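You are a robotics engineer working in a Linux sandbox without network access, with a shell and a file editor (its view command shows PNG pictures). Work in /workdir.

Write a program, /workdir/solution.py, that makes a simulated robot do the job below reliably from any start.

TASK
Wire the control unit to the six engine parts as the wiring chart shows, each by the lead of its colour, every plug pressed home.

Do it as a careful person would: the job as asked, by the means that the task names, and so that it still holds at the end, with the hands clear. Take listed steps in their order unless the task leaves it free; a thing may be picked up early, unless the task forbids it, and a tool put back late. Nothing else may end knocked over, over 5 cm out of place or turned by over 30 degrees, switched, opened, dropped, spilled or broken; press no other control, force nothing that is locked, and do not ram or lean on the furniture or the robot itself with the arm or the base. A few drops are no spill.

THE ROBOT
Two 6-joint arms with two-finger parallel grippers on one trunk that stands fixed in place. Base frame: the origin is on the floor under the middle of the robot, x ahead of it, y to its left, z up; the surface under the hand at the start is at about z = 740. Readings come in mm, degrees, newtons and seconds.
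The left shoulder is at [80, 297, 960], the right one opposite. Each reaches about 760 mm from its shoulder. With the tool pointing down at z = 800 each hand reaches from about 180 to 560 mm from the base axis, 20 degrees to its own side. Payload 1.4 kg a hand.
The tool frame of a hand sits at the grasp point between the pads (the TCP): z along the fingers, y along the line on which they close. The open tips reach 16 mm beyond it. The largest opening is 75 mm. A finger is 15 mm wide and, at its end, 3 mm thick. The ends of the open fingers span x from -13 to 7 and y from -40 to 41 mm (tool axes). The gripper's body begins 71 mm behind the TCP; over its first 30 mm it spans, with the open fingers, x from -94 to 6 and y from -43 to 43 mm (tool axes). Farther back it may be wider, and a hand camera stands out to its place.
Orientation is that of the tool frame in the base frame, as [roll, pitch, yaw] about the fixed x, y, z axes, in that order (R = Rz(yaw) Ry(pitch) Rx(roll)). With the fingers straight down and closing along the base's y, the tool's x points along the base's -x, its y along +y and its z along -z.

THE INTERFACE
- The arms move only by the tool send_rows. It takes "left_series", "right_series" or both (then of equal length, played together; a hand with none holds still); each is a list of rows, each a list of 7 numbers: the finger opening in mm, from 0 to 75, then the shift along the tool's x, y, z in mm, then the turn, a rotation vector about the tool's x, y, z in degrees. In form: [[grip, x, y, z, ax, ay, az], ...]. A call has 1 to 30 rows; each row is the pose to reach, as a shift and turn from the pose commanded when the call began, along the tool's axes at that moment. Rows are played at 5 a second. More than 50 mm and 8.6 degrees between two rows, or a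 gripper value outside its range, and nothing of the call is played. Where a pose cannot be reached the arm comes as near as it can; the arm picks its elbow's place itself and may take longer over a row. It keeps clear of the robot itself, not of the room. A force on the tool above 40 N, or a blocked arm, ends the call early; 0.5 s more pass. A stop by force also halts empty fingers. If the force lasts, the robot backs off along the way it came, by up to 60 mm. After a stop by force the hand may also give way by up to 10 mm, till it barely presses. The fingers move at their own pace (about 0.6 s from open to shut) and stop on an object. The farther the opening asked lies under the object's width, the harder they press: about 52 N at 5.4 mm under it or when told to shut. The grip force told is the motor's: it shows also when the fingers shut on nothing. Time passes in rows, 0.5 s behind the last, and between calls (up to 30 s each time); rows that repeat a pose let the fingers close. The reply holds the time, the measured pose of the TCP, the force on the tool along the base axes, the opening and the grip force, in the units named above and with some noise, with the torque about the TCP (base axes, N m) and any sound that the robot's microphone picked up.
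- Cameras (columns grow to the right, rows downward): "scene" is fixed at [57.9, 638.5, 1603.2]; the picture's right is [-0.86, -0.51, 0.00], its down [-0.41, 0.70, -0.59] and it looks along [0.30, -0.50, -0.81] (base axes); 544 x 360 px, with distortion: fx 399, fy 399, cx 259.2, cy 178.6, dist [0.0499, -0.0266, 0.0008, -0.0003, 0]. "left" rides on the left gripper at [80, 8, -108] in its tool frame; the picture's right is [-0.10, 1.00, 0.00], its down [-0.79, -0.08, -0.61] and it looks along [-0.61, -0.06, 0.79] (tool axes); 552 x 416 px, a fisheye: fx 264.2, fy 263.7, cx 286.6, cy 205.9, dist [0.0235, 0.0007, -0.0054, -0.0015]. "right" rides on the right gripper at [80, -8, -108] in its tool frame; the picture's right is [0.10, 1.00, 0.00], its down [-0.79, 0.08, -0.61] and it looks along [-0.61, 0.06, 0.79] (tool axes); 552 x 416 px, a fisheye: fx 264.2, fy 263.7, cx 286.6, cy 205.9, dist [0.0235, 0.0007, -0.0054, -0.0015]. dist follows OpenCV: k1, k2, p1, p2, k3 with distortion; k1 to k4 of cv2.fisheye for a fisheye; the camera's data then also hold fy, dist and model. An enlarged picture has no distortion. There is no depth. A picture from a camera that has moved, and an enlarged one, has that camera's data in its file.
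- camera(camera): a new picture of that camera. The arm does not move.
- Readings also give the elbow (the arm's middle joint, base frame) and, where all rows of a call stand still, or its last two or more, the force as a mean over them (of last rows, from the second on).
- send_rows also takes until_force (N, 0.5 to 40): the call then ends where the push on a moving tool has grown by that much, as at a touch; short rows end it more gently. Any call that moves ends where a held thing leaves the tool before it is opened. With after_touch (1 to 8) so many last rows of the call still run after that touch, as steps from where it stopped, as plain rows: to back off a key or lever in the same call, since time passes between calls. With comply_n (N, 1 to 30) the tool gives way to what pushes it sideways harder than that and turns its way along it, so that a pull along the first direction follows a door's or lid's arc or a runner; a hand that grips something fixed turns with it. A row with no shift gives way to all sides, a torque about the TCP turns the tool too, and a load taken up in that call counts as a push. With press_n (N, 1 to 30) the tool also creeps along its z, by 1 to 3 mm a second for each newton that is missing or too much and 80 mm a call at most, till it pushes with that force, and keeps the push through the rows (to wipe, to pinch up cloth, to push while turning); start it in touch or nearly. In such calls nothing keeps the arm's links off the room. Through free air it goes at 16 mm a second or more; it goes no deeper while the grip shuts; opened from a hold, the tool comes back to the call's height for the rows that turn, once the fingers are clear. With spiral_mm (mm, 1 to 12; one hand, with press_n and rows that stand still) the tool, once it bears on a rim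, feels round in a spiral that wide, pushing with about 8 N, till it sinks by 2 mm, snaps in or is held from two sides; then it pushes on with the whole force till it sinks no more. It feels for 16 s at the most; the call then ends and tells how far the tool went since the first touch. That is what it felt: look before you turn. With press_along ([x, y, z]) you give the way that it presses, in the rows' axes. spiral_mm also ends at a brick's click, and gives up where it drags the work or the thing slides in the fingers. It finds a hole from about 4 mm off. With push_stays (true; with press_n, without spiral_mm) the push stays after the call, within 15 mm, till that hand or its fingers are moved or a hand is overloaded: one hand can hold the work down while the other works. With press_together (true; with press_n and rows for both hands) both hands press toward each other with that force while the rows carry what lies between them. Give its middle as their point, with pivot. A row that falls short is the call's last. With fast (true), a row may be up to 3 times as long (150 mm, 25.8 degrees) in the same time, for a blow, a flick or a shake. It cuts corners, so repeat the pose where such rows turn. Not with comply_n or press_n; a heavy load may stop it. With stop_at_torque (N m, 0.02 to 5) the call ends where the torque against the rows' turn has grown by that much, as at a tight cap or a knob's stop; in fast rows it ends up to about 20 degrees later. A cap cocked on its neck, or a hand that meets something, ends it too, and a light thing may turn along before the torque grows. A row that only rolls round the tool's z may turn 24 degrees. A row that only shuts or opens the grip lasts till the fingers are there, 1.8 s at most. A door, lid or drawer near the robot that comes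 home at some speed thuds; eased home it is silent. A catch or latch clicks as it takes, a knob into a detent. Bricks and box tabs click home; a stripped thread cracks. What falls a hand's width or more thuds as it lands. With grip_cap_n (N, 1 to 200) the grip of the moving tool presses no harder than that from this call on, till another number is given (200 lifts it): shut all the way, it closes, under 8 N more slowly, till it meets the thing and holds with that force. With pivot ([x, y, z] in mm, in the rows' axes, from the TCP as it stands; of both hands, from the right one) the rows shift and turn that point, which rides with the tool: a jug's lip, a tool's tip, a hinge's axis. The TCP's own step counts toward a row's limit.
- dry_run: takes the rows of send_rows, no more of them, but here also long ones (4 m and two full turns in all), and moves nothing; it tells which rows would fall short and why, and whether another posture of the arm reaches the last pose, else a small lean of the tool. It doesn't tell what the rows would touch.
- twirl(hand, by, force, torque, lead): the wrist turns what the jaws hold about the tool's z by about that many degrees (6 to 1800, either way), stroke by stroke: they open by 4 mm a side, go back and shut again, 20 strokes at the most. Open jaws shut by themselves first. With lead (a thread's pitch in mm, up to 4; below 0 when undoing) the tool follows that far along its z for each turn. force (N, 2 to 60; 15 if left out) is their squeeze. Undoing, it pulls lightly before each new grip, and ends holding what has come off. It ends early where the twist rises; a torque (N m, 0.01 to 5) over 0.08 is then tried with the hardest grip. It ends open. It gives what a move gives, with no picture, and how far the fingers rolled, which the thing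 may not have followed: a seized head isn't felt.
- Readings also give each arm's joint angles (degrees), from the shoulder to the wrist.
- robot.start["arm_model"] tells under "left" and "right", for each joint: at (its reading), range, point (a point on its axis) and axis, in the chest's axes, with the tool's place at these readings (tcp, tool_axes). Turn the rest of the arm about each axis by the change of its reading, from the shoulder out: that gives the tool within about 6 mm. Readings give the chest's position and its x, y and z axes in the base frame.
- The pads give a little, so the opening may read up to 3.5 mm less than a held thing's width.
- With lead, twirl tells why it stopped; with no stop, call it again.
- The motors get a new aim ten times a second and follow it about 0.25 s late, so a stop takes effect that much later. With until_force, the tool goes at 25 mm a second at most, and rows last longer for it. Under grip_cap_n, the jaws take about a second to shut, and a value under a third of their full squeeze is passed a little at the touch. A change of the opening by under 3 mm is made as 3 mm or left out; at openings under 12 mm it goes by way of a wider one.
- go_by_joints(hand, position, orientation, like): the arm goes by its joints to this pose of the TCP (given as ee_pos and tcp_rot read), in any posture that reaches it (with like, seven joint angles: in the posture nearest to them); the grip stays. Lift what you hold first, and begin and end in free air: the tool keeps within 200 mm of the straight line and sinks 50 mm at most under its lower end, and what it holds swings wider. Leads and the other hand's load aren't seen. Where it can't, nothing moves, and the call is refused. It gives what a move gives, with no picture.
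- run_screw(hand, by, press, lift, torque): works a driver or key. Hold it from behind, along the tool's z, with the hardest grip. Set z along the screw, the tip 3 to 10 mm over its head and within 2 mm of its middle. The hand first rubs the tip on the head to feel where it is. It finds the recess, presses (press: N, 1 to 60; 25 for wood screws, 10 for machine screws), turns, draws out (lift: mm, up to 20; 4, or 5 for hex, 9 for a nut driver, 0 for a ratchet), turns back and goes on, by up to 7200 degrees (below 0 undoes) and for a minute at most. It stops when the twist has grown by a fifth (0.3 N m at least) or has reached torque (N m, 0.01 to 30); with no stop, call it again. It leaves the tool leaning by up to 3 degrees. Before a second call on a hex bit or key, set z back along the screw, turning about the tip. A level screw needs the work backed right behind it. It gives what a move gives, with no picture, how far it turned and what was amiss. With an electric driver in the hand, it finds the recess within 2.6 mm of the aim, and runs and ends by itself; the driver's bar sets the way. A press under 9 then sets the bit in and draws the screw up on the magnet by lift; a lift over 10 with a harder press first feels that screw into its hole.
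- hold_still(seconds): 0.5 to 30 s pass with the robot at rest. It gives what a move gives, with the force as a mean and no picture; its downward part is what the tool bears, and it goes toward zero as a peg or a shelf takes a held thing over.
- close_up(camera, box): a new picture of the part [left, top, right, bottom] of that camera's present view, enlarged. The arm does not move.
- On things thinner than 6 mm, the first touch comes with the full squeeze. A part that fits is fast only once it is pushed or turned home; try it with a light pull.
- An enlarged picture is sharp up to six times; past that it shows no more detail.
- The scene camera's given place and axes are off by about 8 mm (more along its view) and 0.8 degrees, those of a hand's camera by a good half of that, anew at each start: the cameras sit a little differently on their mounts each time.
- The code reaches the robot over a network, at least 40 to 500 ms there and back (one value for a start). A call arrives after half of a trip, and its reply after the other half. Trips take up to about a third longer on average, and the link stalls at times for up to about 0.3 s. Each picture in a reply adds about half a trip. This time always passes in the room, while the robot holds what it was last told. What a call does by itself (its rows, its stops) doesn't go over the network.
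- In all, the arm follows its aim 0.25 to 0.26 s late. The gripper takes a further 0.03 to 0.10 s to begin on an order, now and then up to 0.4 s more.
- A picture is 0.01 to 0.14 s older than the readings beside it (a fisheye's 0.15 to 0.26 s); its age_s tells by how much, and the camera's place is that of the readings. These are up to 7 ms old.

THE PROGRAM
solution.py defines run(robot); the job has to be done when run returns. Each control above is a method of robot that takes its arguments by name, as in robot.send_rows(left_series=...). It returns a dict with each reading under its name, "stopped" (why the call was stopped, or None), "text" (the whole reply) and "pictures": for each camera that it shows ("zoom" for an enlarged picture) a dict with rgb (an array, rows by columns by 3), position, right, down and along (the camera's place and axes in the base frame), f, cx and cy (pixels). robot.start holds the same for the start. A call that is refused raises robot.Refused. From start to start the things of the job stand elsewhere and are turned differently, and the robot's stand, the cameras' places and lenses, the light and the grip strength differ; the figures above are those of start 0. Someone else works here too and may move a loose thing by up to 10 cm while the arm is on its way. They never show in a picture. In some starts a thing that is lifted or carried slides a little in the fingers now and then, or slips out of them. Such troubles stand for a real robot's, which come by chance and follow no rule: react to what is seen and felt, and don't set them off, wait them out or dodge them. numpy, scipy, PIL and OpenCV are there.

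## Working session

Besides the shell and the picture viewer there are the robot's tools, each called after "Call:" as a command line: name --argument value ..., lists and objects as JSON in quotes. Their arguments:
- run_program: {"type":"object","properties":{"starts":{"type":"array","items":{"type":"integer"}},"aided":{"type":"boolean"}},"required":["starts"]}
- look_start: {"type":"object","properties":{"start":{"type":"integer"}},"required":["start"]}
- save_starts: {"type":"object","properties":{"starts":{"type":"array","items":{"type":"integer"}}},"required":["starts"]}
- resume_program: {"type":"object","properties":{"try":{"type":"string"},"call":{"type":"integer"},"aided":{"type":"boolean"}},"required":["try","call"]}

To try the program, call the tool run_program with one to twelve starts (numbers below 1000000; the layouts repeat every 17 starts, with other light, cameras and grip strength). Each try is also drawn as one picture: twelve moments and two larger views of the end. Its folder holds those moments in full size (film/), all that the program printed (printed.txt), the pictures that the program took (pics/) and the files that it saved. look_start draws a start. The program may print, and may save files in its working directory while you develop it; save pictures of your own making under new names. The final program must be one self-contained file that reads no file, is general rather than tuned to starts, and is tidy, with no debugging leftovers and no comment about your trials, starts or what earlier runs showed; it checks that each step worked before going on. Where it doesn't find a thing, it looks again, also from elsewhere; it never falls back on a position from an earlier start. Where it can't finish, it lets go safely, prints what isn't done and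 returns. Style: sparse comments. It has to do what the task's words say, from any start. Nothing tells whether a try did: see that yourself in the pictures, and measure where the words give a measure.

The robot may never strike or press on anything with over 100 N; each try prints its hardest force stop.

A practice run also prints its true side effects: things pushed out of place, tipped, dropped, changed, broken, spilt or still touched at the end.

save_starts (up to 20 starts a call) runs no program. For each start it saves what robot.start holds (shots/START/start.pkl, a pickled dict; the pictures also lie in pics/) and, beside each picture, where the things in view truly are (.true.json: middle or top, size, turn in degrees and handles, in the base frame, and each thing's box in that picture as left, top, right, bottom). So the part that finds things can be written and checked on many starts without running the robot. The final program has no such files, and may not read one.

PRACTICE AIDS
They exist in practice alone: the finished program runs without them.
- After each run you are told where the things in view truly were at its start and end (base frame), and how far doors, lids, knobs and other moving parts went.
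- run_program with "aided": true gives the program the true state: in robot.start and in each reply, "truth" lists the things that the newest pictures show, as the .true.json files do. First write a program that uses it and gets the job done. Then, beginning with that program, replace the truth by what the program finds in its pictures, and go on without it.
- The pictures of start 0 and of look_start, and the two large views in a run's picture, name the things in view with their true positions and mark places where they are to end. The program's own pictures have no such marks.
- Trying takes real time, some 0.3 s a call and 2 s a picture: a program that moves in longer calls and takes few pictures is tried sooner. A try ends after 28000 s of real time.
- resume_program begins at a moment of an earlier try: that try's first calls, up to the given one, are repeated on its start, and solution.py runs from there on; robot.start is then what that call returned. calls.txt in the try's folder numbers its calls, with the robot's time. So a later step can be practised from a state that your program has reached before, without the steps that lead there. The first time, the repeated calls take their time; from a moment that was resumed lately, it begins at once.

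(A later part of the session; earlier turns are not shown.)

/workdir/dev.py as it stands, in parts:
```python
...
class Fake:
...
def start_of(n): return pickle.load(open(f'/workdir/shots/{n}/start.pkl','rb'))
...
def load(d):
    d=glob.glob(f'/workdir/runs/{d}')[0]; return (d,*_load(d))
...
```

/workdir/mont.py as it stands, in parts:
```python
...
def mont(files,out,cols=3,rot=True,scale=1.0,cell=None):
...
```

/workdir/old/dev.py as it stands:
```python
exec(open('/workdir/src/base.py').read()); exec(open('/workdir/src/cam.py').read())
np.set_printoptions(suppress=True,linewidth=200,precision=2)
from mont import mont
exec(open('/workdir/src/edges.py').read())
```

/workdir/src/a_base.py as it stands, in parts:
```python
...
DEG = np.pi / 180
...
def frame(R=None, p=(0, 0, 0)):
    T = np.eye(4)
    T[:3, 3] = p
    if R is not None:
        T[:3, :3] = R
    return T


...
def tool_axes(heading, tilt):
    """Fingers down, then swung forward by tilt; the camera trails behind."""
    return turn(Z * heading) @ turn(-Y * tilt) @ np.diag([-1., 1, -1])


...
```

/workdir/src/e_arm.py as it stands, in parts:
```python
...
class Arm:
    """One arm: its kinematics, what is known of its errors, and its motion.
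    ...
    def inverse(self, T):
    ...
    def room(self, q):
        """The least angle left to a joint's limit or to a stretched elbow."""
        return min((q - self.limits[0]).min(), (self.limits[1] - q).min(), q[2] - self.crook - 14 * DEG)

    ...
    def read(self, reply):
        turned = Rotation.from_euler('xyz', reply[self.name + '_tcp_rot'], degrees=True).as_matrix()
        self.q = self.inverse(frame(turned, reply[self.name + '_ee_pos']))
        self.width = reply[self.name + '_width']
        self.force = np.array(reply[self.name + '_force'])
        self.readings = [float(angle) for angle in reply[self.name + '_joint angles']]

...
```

```bash
cd /workdir && cat src/j_job.py
```

```text
# ---------------------------------------------------------------- the job

DEPTH = 10.
SEEN_OFF = np.array([2., 0, 0])


class Job:
    def __init__(self, robot):
        self.robot = robot
        self.arms = left, right = [Arm(robot, name) for name in ('left', 'right')]
        left.partner, right.partner = right, left
        self.calibration = Calibration(self.arms)
        self.room = Room(self.calibration)
        self.planner = Planner(self.room, self.arms)
        self.parked, self.active = set(), None
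        self.places = {colour: [] for colour in CHART}
        self.clutter = np.zeros(CELLS.shape[:2], np.float32)
        self.failures = {colour: 0 for colour in CHART}
        self.tried = []
        self.plug = self.held = self.other = None

    def travel(self, arm, goal, grip=None):
        if arm.partner not in self.parked:
            self.park(arm.partner)
        self.parked.discard(arm)
        self.active = arm
        if arm.room(arm.solve(goal)) < 0:
            raise Trouble(f'the {arm.name} arm cannot reach that far')
        arm.follow(self.room.route(arm, goal, max(arm.width, grip or 0), (110, 110)), grip, rest=1)
        if not arm.synced and goal[2, 3] > TABLE + 120:
            arm.sync()

    def park(self, arm):
        goal = frame(tool_axes(25 * DEG * arm.side, 12 * DEG), (290, 440 * arm.side, 1010))
        arm.follow(self.room.route(arm, goal, arm.width, (150, 150)))
        self.parked.add(arm)

    def sight(self, arm, slack):
        view = arm.look()
        if not self.calibration.count(arm):
            T, information, share = search_bench(view) or (None, None, 0)
        else:
            T = fit_bench(view, inv(view.pose) @ self.room.bench, self.room.seated_plugs(), slack)[0]
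            T, information, share = fit_bench(view, T, self.room.seated_plugs(), 4)
        if share > .45:
            if self.room.bench is not None: log('sight', share, difference(self.room.bench, view.pose @ T) / (1, 1, 1, DEG, DEG, DEG))
            self.calibration.add(view, T, information)
        return share

    def calibrate(self, arm):
        s = arm.side
        self.travel(arm, frame(tool_axes(0, 38 * DEG), (350, 50 + 100 * s, 945)), 75)
        self.sight(arm, 20)
        place, share = fit_fingers(arm.zoom(apply(inv(arm.mount), (0, 0, 5)), 55))
        self.calibration.fingers[arm] = place
        for p, heading, tilt, slack in (((-180, 200 * s, 150), 0, 42, 20), ((-130, -30 * s, 120), 45, 40, 12), ((-130, 30 * s, 120), -45, 40, 8), ((-100, 110 * s, 180), 0, 15, 8)):
            p = apply(self.room.bench, p) - Y * (self.room.bench[1, 3] - 150 * s) * .5
            self.travel(arm, frame(tool_axes(heading * DEG, tilt * DEG), p))
            self.sight(arm, slack)

    def overview(self, y, back=235.):
        """Looks down on the table round this y and notes where the plugs seem to be."""
        arm = self.active if y * self.active.side > -70 else self.active.partner
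        self.travel(arm, frame(tool_axes(0, 14 * DEG), (self.room.bench[0, 3] - back, y, 990)), 75)
        over = Overview(arm.look(), self.room)
        self.clutter[over.seen] = 1 - likeness(over.rgb, 'wood')[over.seen]
        for colour in CHART:
            unseen = [blob for blob in self.places[colour] if not over.shows(blob[1])]
            self.places[colour] = sorted(unseen + over.blobs(colour), key=lambda blob: -blob[0])
        return arm, over

    def locate(self, colour):
        """The loose plugs of a colour."""
        wanted, plugs = len(self.planner.free_sockets(colour)), []
        ends = [self.room.socket(name)[1, 3] for name in CHART[colour] if name in self.room.seated]
        guess = np.mean([blob[1][1] for blob in self.places[colour][:wanted]] or ends or [100])
        for shift, back in ((0, 235), (None, 200), (-220, 235), (220, 235), (-440, 200), (440, 200)):
            others = [blob[1][1] for blob in self.places[colour] if all(norm(blob[1] - plug.place) > 20 for plug in plugs)]
            arm, over = self.overview(np.clip(guess + shift if shift is not None else (others or [guess])[0], -400, 520), back)
            blobs = [blob for blob in over.blobs(colour) if all(norm(blob[1] - plug.place) > 20 for plug in plugs)]
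            log('blobs', colour, blobs[:4])
            for full, point in blobs[:wanted + 1]:
                if len(plugs) < wanted and norm(point - over.view.pose[:3, 3]) < 480:
                    plug = Plug(colour, point)
                    if plug.look(arm, 12) and all(norm(plug.place - other.place) > 12 for other in plugs):
                        plugs.append(plug)
            if len(plugs) == wanted or plugs and shift is None:
                break
        if not plugs:
            raise Trouble(f'no loose {colour} plug in sight')
        return plugs

    def pick(self, arm, plug, grasp, repeats):
        """Takes a plug and lifts it clear of the table."""
        def tool(rise, offset=0.):
            T = shifted(grasp.tool(plug.pose), Z * rise + unit(plug.pose[:3, 0] * (1, 1, 0)) * offset)
            if self.room.clearance(T, OPENING) < -1:
                raise Trouble(f'no room for the hand at the {plug.colour} plug')
            return T

        self.travel(arm, tool(48), OPENING)
        if not plug.look(arm, 14):
            raise Trouble(f'the {plug.colour} plug is no longer there')
        arm.glide(tool(34), stride=7)
        arm.creep(tool(22)[:3, 3] - arm.pose[:3, 3], 5)
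        if not plug.look(arm, 6) or norm(difference(arm.pose, tool(22))[3:]) > 15 * DEG:
            raise Trouble(f'the {plug.colour} plug has moved')
        crowding, offset, rise = plug.landing()
        if repeats:
            offset, rise = (offset, -24, 0, 22)[repeats % 4], 4
        if offset:
            arm.creep(tool(20, offset)[:3, 3] - arm.pose[:3, 3], 5)
        for goal in [tool(rise + 9, offset), tool(rise, offset)] + [tool(rise, offset / 3)] * bool(offset):
            arm.creep(goal[:3, 3] - arm.pose[:3, 3], 4)
        for _ in range(3):
            miss = tool(rise)[:3, 3] - arm.pose[:3, 3]
            if norm(miss * (1, 1, 1.6)) < 2.5:
                break
            arm.creep(miss)
        log('down', crowding, offset, rise, difference(plug.pose, shifted(plug.pose, arm.pose[:3, 3] - tool(rise)[:3, 3]))[:3], arm.force)
        if miss[2] < -4:
            raise Trouble(f'the fingers do not get down beside the {plug.colour} plug')
        held = inv(arm.pose) @ plug.pose
        arm.set_grip(0)
        log('grip', arm.width)
        if not (17.5 < arm.width < 20.3 or 11.5 < arm.width < 14.5):
            raise Trouble(f'the {plug.colour} plug is not held squarely')
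        along = unit(held[:3, 0] * (1, 0, 1))
        across = np.c_[along, Y, np.cross(along, Y)] @ about(0, np.pi / 2 * (arm.width < 16))
        self.plug, self.held = plug, frame(across, held[:3, 3] * (1, 0, 1))
        nose = apply(inv(self.room.bench), apply(plug.pose, X * NOSE_TIP))[0]
        back = -plug.pose[:3, 0] * 26 * (plug.covered() or offset < 0) - X * max(nose + 42, 0)
        if norm(back):
            arm.creep(back * (1, 1, 0) + Z * 7, 7)
        arm.creep(Z * 45, 9)
        self.check_held(arm, arm.zoom(apply(inv(arm.mount), self.held[:3, 3]), 40))

    def check_held(self, arm, view):
        """Measures how the plug sits between the fingers."""
        T = inv(arm.mount) @ self.held
        score, start = match_held(view, T, self.plug.colour)
        spread = [8, .7, 8, .02, .1, .02] if arm.width > 16 else [8, 8, .7, .02, .02, .1]
        fit, share = fit_plug(view, start, self.plug.colour, spread, 2, frame(start[:3, :3], T[:3, 3]))
        log('held', score, share, difference(T, fit) / (1, 1, 1, DEG, DEG, DEG), arm.width)
        if arm.width < 10 or score < .1 or share < .35:
            raise Trouble(f'the {self.plug.colour} plug does not sit in the fingers')
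        self.held = arm.mount @ fit

    def carry(self, arm, goal):
        """Lifts the lead's loop clear of the others, so that it is laid over them and sweeps none away."""
        heights = [np.sqrt(np.clip((LEAD - 90) ** 2 - norm((T[:3, 3] - self.other)[:2]) ** 2, 100 ** 2, 300 ** 2)) for T in (arm.pose, goal)]
        corners = self.room.route(arm, goal, OPENING, heights)
        path = [q for a, b in zip([arm.q] + corners, corners) for q in arm.steps(a, b, 24)]
        worst = 0
        for first in range(0, len(path), 5):
            part = path[first:first + 5]
            arm.follow(part, stride=36)
            worst = max(worst, norm(arm.pose[:3, 3] - arm.true_pose(part[-1])[:3, 3]))
            if arm.width < 10:
                raise Trouble(f'the {self.plug.colour} plug slipped out of the fingers')
            if norm(arm.pose[:3, 3] - arm.true_pose(part[-1])[:3, 3]) > 20:
                arm.follow(path[max(first - 3, 0):first + 4][::-1], stride=36)
                raise Trouble(f'the {self.plug.colour} lead is caught')
        log('carried', heights, len(path), worst)

    def lay_down(self, arm):
        gaps = CELL * cv2.distanceTransform((cv2.blur(self.clutter, (2, 2)) < .6).astype(np.uint8), cv2.DIST_L2, 3)
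        goal = self.planner.resting_place(arm, self.plug, self.held, self.other, gaps)
        place = (goal @ self.held)[:3, 3]
        log('lay', place, heading_of(goal @ self.held) / DEG)
        self.carry(arm, shifted(goal, Z * 30))
        for rise in (12, 1.5):
            arm.creep(goal[:3, 3] + Z * rise - arm.pose[:3, 3], 5)
        self.places[self.plug.colour] = [(1., place), (.9, self.other)]
        self.let_go(arm)

    def let_go(self, arm):
        self.plug = None
        arm.set_grip(OPENING - 3)
        arm.creep(Z * 45 - X * 10, 8)

    def measure(self, arm, name, socket):
        """The socket's place, and how far the nose is from its mouth, from one enlarged picture."""
        camera, mouth = arm.pose @ arm.mount, frame(p=Y * SOCKETS[name])
        view = arm.zoom((apply(inv(camera) @ socket, Z * 4) + apply(inv(arm.mount), self.held[:3, 3])) / 2, 44)
        self.check_held(arm, view)
        bench = socket @ inv(mouth)
        T, _, share = fit_bench(view, inv(camera) @ bench, self.room.seated_plugs() + [inv(bench) @ arm.pose @ self.held], 3)
        log('bench', share, difference(socket, camera @ T @ mouth) / (1, 1, 1, DEG, DEG, DEG))
        if share > .4:
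            socket = frame(socket[:3, :3], (camera @ T @ mouth)[:3, 3])
        log('nose', self.nose(arm, socket), difference(socket, arm.pose @ self.held)[3:] / DEG, arm.force)
        return socket

    def nose(self, arm, socket):
        return apply(inv(socket) @ arm.pose @ self.held, X * NOSE_TIP) - SEEN_OFF

    def press(self, arm, start, depths, forces):
        """Presses along the socket, one row for each depth beyond the start and its force."""
        way, point = self.room.bench[:3, 0], apply(self.held, NOSE)
        aims = [arm.leaning(arm.inverse(shifted(start, way * depth)), point, way * force) for depth, force in zip(depths, forces)]
        before = arm.pose
        try:
            arm.play(arm.steps(arm.aim, aims[0], 36) + aims[1:])
        except Trouble as trouble:
            log('press stop', trouble)
        log('press', max(forces), arm.pose[:3, 3] - before[:3, 3], arm.force, arm.sounds)

    def insert(self, arm, name):
        socket = self.room.bench @ frame(p=Y * SOCKETS[name])
        # The approach slants where the first joint would otherwise stand still, within its play.
        azimuth = arm.solve(self.room.socket(name) @ inv(self.held))[0]
        slant = np.copysign(max(.4 - abs(azimuth), 0), azimuth)

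        def target(gap):
            return np.array([-gap, slant * max(gap - 3, 0), 0])

        def tool(gap):
            return socket @ frame(p=target(gap) - X * NOSE_TIP) @ inv(self.held)

        def advance(gap, gain=1.):
            arm.creep(socket[:3, :3] @ ((target(gap) - self.nose(arm, socket)) * (1, gain, gain)))

        self.carry(arm, tool(64))
        self.sight(arm, 5)
        socket = self.measure(arm, name, self.room.bench @ frame(p=Y * SOCKETS[name]))
        for attempt in range(4):
            if not self.planner.serves(arm, name, self.held, 2):
                raise Trouble(f'the {self.plug.colour} plug sits badly in the fingers')
            arm.glide(tool(48), stride=4)
            advance(35)
            for gap, gain in ((23, 1), (12, .9), (3.5, .8)):
                socket = self.measure(arm, name, socket)
                advance(gap, gain)
            socket = self.measure(arm, name, socket)
            if np.abs(self.nose(arm, socket)[1:]).max() < 2.4:
                advance(-1.5, .8)
                log('touch', self.nose(arm, socket))
                start = arm.forward(arm.aim)
                self.press(arm, start, np.linspace(0, 2, 6), (1, 2, 3, 4, 5, 5))
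                socket = self.measure(arm, name, socket)
                depth, side, up = self.nose(arm, socket)
                if abs(side) < 2 and abs(up) < 2.4 and depth > 0:
                    return self.press_home(arm, name, socket, start, DEPTH - depth + 2)
                self.press(arm, start, (1, 0, 0), (3, 1, 0))
            for gap in (10, 60):
                arm.creep(socket[:3, 0] * (-gap - self.nose(arm, socket)[0]), 3 if gap < 20 else 8)
            arm.glide(tool(64))
        raise Trouble(f'the {self.plug.colour} plug does not find socket {name}')

    def press_home(self, arm, name, socket, start, way):
        arm.sounds = ''
        for top in (22, 28, 34):
            rising, falling = np.linspace(6, top, 7), np.linspace(top, 0, 7)[1:]
            self.press(arm, start, np.r_[np.linspace(2, way, 7), [way] * 9], np.r_[rising, top, top, falling, 0])
            socket = self.measure(arm, name, socket)
            if 'snap' in arm.sounds:
                self.room.seated[name] = self.plug.colour
                return self.let_go(arm)
            start, way = arm.forward(arm.q), max(DEPTH - self.nose(arm, socket)[0], 2)
            if self.held is not None and (inv(self.held) @ (0, 0, 9, 1))[0] > -2.5:
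                log('REGRIP')
        raise Trouble(f'the {self.plug.colour} plug does not snap into {name}')

    def advance(self, colour):
        options, plugs = [], self.locate(colour)
        ends = [self.room.socket(name)[:3, 3] for name in CHART[colour] if name in self.room.seated]
        for plug in plugs:
            other = (ends + [other.place for other in plugs if other is not plug] + [plug.place])[0]
            repeats = sum(norm(place - plug.place) < 15 for place in self.tried)
            options += [(cost + 3 * repeats, plug, other, repeats, *way) for cost, *way in self.planner.options(plug, other)]
        if not options:
            raise Trouble(f'no way to take the {colour} plug')
        cost, plug, self.other, repeats, arm, grasp, name = min(options, key=lambda option: option[0])
        log('PLAN', colour, plug.place, heading_of(plug.pose) / DEG, arm.name, grasp.name, name, cost)
        self.tried.append(plug.place)
        self.pick(arm, plug, grasp, repeats)
        if name is None or arm.width < 16 or not self.planner.serves(arm, name, self.held, 2):
            self.lay_down(arm)
        else:
            self.insert(arm, name)
            log('SEATED', name)

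    def recover(self):
        """Lays down what the hand holds and lifts it clear."""
        arm = self.active
        if self.plug is not None and arm.width > 10:
            try:
                gap = apply(inv(self.room.bench) @ arm.pose @ self.held, X * NOSE_TIP)[0]
                if gap > -45:
                    arm.creep(-self.room.bench[:3, 0] * (gap + 45), 4)
                return self.lay_down(arm)
            except Trouble as trouble:
                log('TROUBLE in recover', trouble)
                arm.glide(shifted(arm.pose, Z * (TABLE + 20 - arm.pose[2, 3])), stride=15)
        if arm.grip < 10 or arm.pose[2, 3] < TABLE + 50:
            self.let_go(arm)

    def work(self):
        for arm in self.arms[::-1]:
            self.calibrate(arm)
        log('BENCH', self.room.bench[:3, 3])
        for y in (320, 0):
            self.overview(y)
        order = sorted(CHART, key=lambda colour: -np.mean([blob[1][0] for blob in self.places[colour][:2]] or [0]))
        log('order', order)
        for _ in range(36):
            left = [colour for colour in order if self.planner.free_sockets(colour) and self.failures[colour] < 4]
            if not left:
                break
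            colour = min(left, key=lambda colour: self.failures[colour] // 2)
            try:
                self.advance(colour)
            except Trouble as trouble:
                log('TROUBLE', trouble)
                self.failures[colour] += 1
                try:
                    self.recover()
                except Trouble as trouble:
                    log('TROUBLE in recover', trouble)
        for arm in self.arms:
            self.park(arm)
        print('seated', len(self.room.seated), self.failures)


def run(robot):
    Job(robot).work()
```

View /workdir/start0/pics/000_scene.png

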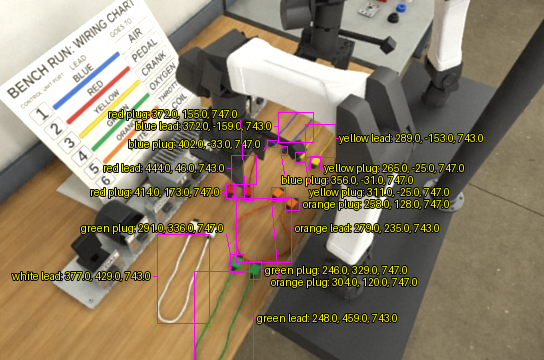

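```bash
cd /workdir && python3 - <<'E'
import re
p='src/e_arm.py'; s=open(p).read()
s=s.replace('''        """The least angle left to a joint's limit or to a stretched elbow."""
        return min((q - self.limits[0]).min(), (self.limits[1] - q).min(), q[2] - self.crook - 14 * DEG)''','''        """The least angle left to a joint's limit, to a stretched elbow or to the robot's own body."""
        return min((q - self.limits[0]).min(), (self.limits[1] - q).min(), q[2] - self.crook - 14 * DEG,
                   146 * DEG - q[2], 61 * DEG + self.side * q[0])''')
open(p,'w').write(s)
E
cat > t31.py <<'E'
from dev import *
a=Arm(Fake(start_of(0)),'left'); print(a.limits/DEG,a.base,a.crook/DEG)
for z in (756,800,900,1000,1030,1060,1090):
  out=[]
  for t in (-10,0,10,20,30,40,50,60):
    ok=[r for r in range(100,700,10) if a.room(a.inverse(frame(tool_axes(0,t*DEG),(a.base[0]+r,a.base[1],z))))>4*DEG]
    out.append(f'{t}:{ok[0]}-{ok[-1]}' if ok else f'{t}:-')
  print(z,*out)
ims=[]
for s in list(range(17))+[999999]:
    im=cv2.imread(f'shots/{s}/pics/000_scene.png'); ims.append(cv2.resize(im[:260,:300],None,fx=1,fy=1))
mont(ims,'v/m.png',6,rot=False)
E
python3 t31.py; cat mont.py; cat pics.py | head -30; cat key.sh rng.sh
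```

```text
[[-173.  -88.    2.  -88.  -88. -118.]
 [ 148.  118.  175.   88.   88.  118.]] [ 59.9 299.9 959.7] 13.751002876837441
756 -10:160-440 0:200-480 10:250-520 20:290-560 30:330-610 40:370-650 50:410-680 60:430-690
800 -10:150-430 0:190-470 10:230-520 20:280-560 30:320-600 40:370-640 50:400-680 60:440-690
900 -10:100-380 0:120-440 10:150-490 20:200-530 30:250-580 40:310-620 50:370-660 60:410-690
1000 -10:- 0:140-320 10:100-420 20:100-480 30:100-530 40:100-580 50:100-630 60:320-670
1030 -10:- 0:- 10:150-370 20:110-460 30:100-510 40:100-560 50:100-610 60:130-660
1060 -10:- 0:- 10:- 20:150-420 30:110-490 40:100-540 50:100-590 60:130-640
1090 -10:- 0:- 10:- 20:220-350 30:140-460 40:100-510 50:100-570 60:130-620
import cv2,numpy as np,sys
def mont(files,out,cols=3,rot=True,scale=1.0,cell=None):
    ims=[]
    for f in files:
        im=cv2.imread(f) if isinstance(f,str) else f
        if rot and not (isinstance(f,str) and 'scene' in f): im=im[::-1,::-1].copy()
        if scale!=1: im=cv2.resize(im,None,fx=scale,fy=scale,interpolation=cv2.INTER_AREA if scale<1 else cv2.INTER_CUBIC)
        if isinstance(f,str): cv2.putText(im,f.split('/')[-1][:-4],(3,14),0,0.5,(0,255,255),1)
        ims.append(im)
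    H=max(i.shape[0] for i in ims); W=max(i.shape[1] for i in ims)
    rows=(len(ims)+cols-1)//cols
    o=np.zeros((H*rows,W*cols,3),np.uint8)
    for k,i in enumerate(ims): o[k//cols*H:k//cols*H+i.shape[0],k%cols*W:k%cols*W+i.shape[1]]=i
    cv2.imwrite(out,o)
if __name__=='__main__':
    import glob
    d=sys.argv[1]; cols=int(sys.argv[2]); sc=float(sys.argv[3])
    fs=[f for n in sys.argv[4:] for f in sorted(glob.glob(f'{d}/pics/{int(n):03d}_*.png'))]
    mont(fs,'v/m.png',cols,scale=sc)
"""pics.py RUN cols scale calls... : montage of the last picture at or before each call number (w123 = wide only)"""
from dev import *
d,start,calls=load(sys.argv[1]); ims=[]
for a in sys.argv[4:]:
    kinds=('camera',) if a[0]=='w' else ('camera','close_up'); n=int(a.lstrip('w'))
    i=max(i for i in range(min(n,len(calls))) if calls[i][0] in kinds)
    k,p=picture(d,i,calls); im=p['rgb'][...,::-1]
    if k!='scene': im=im[::-1,::-1]
    s=float(sys.argv[3])*416/im.shape[0]; im=cv2.resize(im,None,fx=s,fy=s,interpolation=cv2.INTER_AREA if s<1 else cv2.INTER_CUBIC)
    cv2.putText(im,f'{i+1} {calls[i][1]["camera"][0]}',(3,14),0,.5,(0,255,255),2); ims.append(im)
mont(ims,'v/m.png',int(sys.argv[2]),rot=False)
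#!/bin/bash
# key.sh RUNDIR : key lines
grep -hE "PLAN|TROUBLE|SEATED|lay |REGRIP|order|stop|cpu|pop|Error|Refused|BENCH" runs/$1/out.txt | cut -c1-150
#!/bin/bash
# rng.sh RUN lo hi [grep pattern]
awk -v lo=$2 -v hi=$3 '{n=substr($1,2)+0; if(n>=lo&&n<=hi)print}' runs/$1/out.txt | grep -E "${4:-.}" | cut -c1-140 | head -45
```

View /workdir/v/m.png

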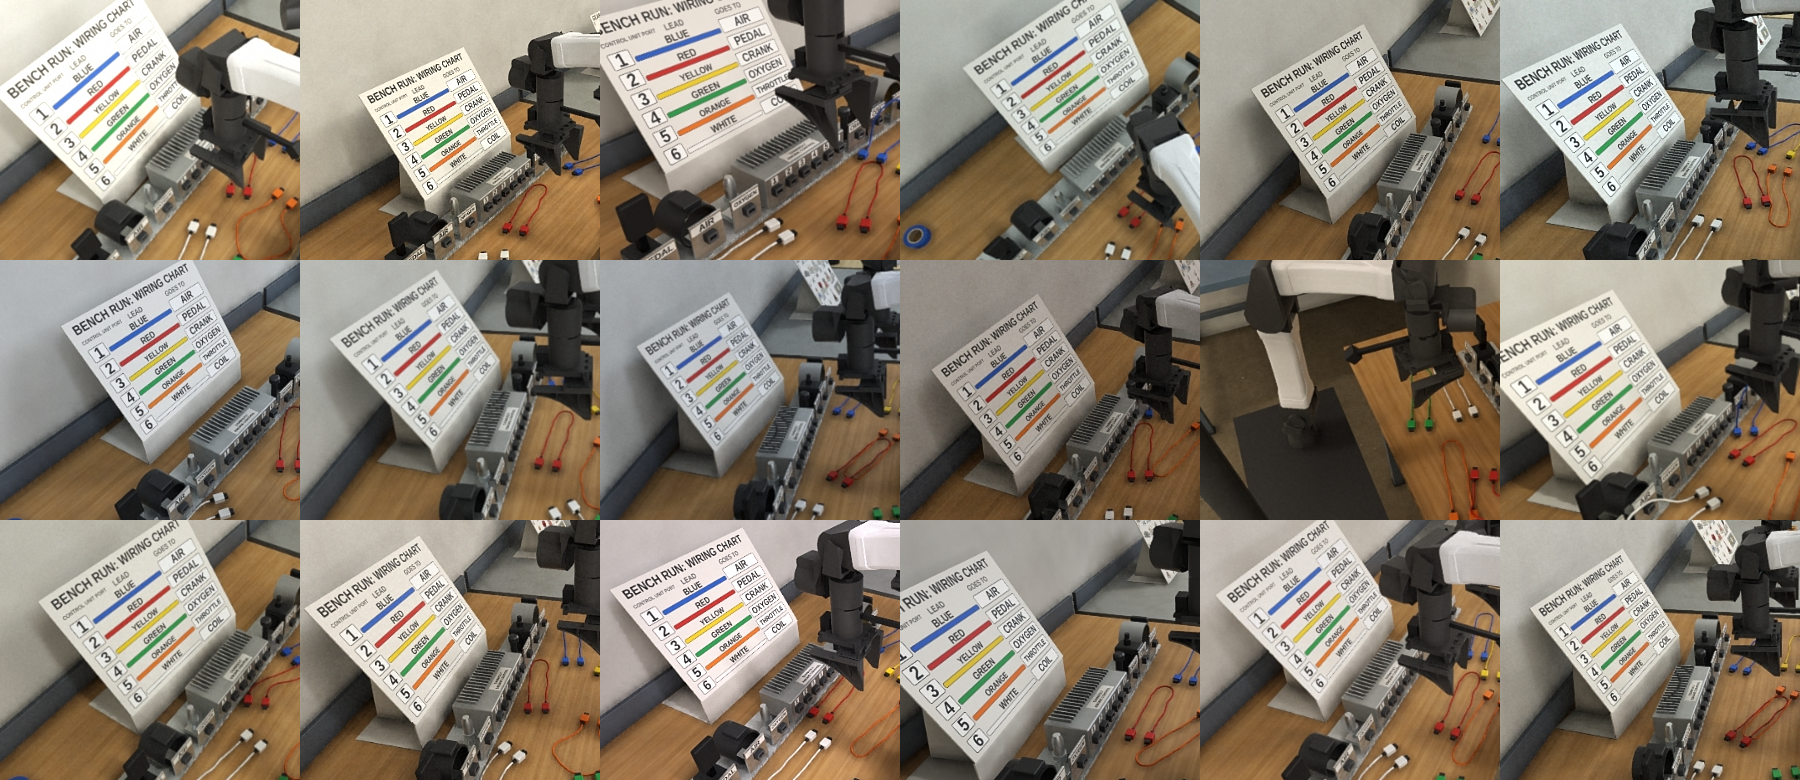

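```bash
cd /workdir && cat > t32.py <<'E'
from dev import *
for s in list(range(17))+[17,18,34,35,51,1000,5003,77777,123456,250013,500001,999999]:
    out={}
    for c in('left','right','scene'):
        j=json.load(open(f'/workdir/shots/{s}/pics/000_{c}.true.json'))
        for t in (j if isinstance(j,list) else j['things']):
            if 'plug' not in t['name'] and 'lead' not in t['name']: out[t['name']]=t
    print(s,[(k,t.get('centre'),t.get('size')) for k,t in out.items()])
ims=[]
for s in list(range(17))+[999999]:
    im=cv2.imread(f'shots/{s}/pics/000_scene.png'); ims.append(cv2.resize(im,None,fx=.7,fy=.7,interpolation=cv2.INTER_AREA))
mont(ims,'v/m.png',5,rot=False)
E
python3 t32.py | cut -c1-250
```

```text
0 []
1 []
2 []
3 []
4 []
5 []
6 []
7 []
8 []
9 []
10 []
11 []
12 []
13 []
14 []
15 []
16 []
17 []
18 []
34 []
35 []
51 []
1000 []
5003 []
77777 []
123456 []
250013 []
500001 []
999999 []
```

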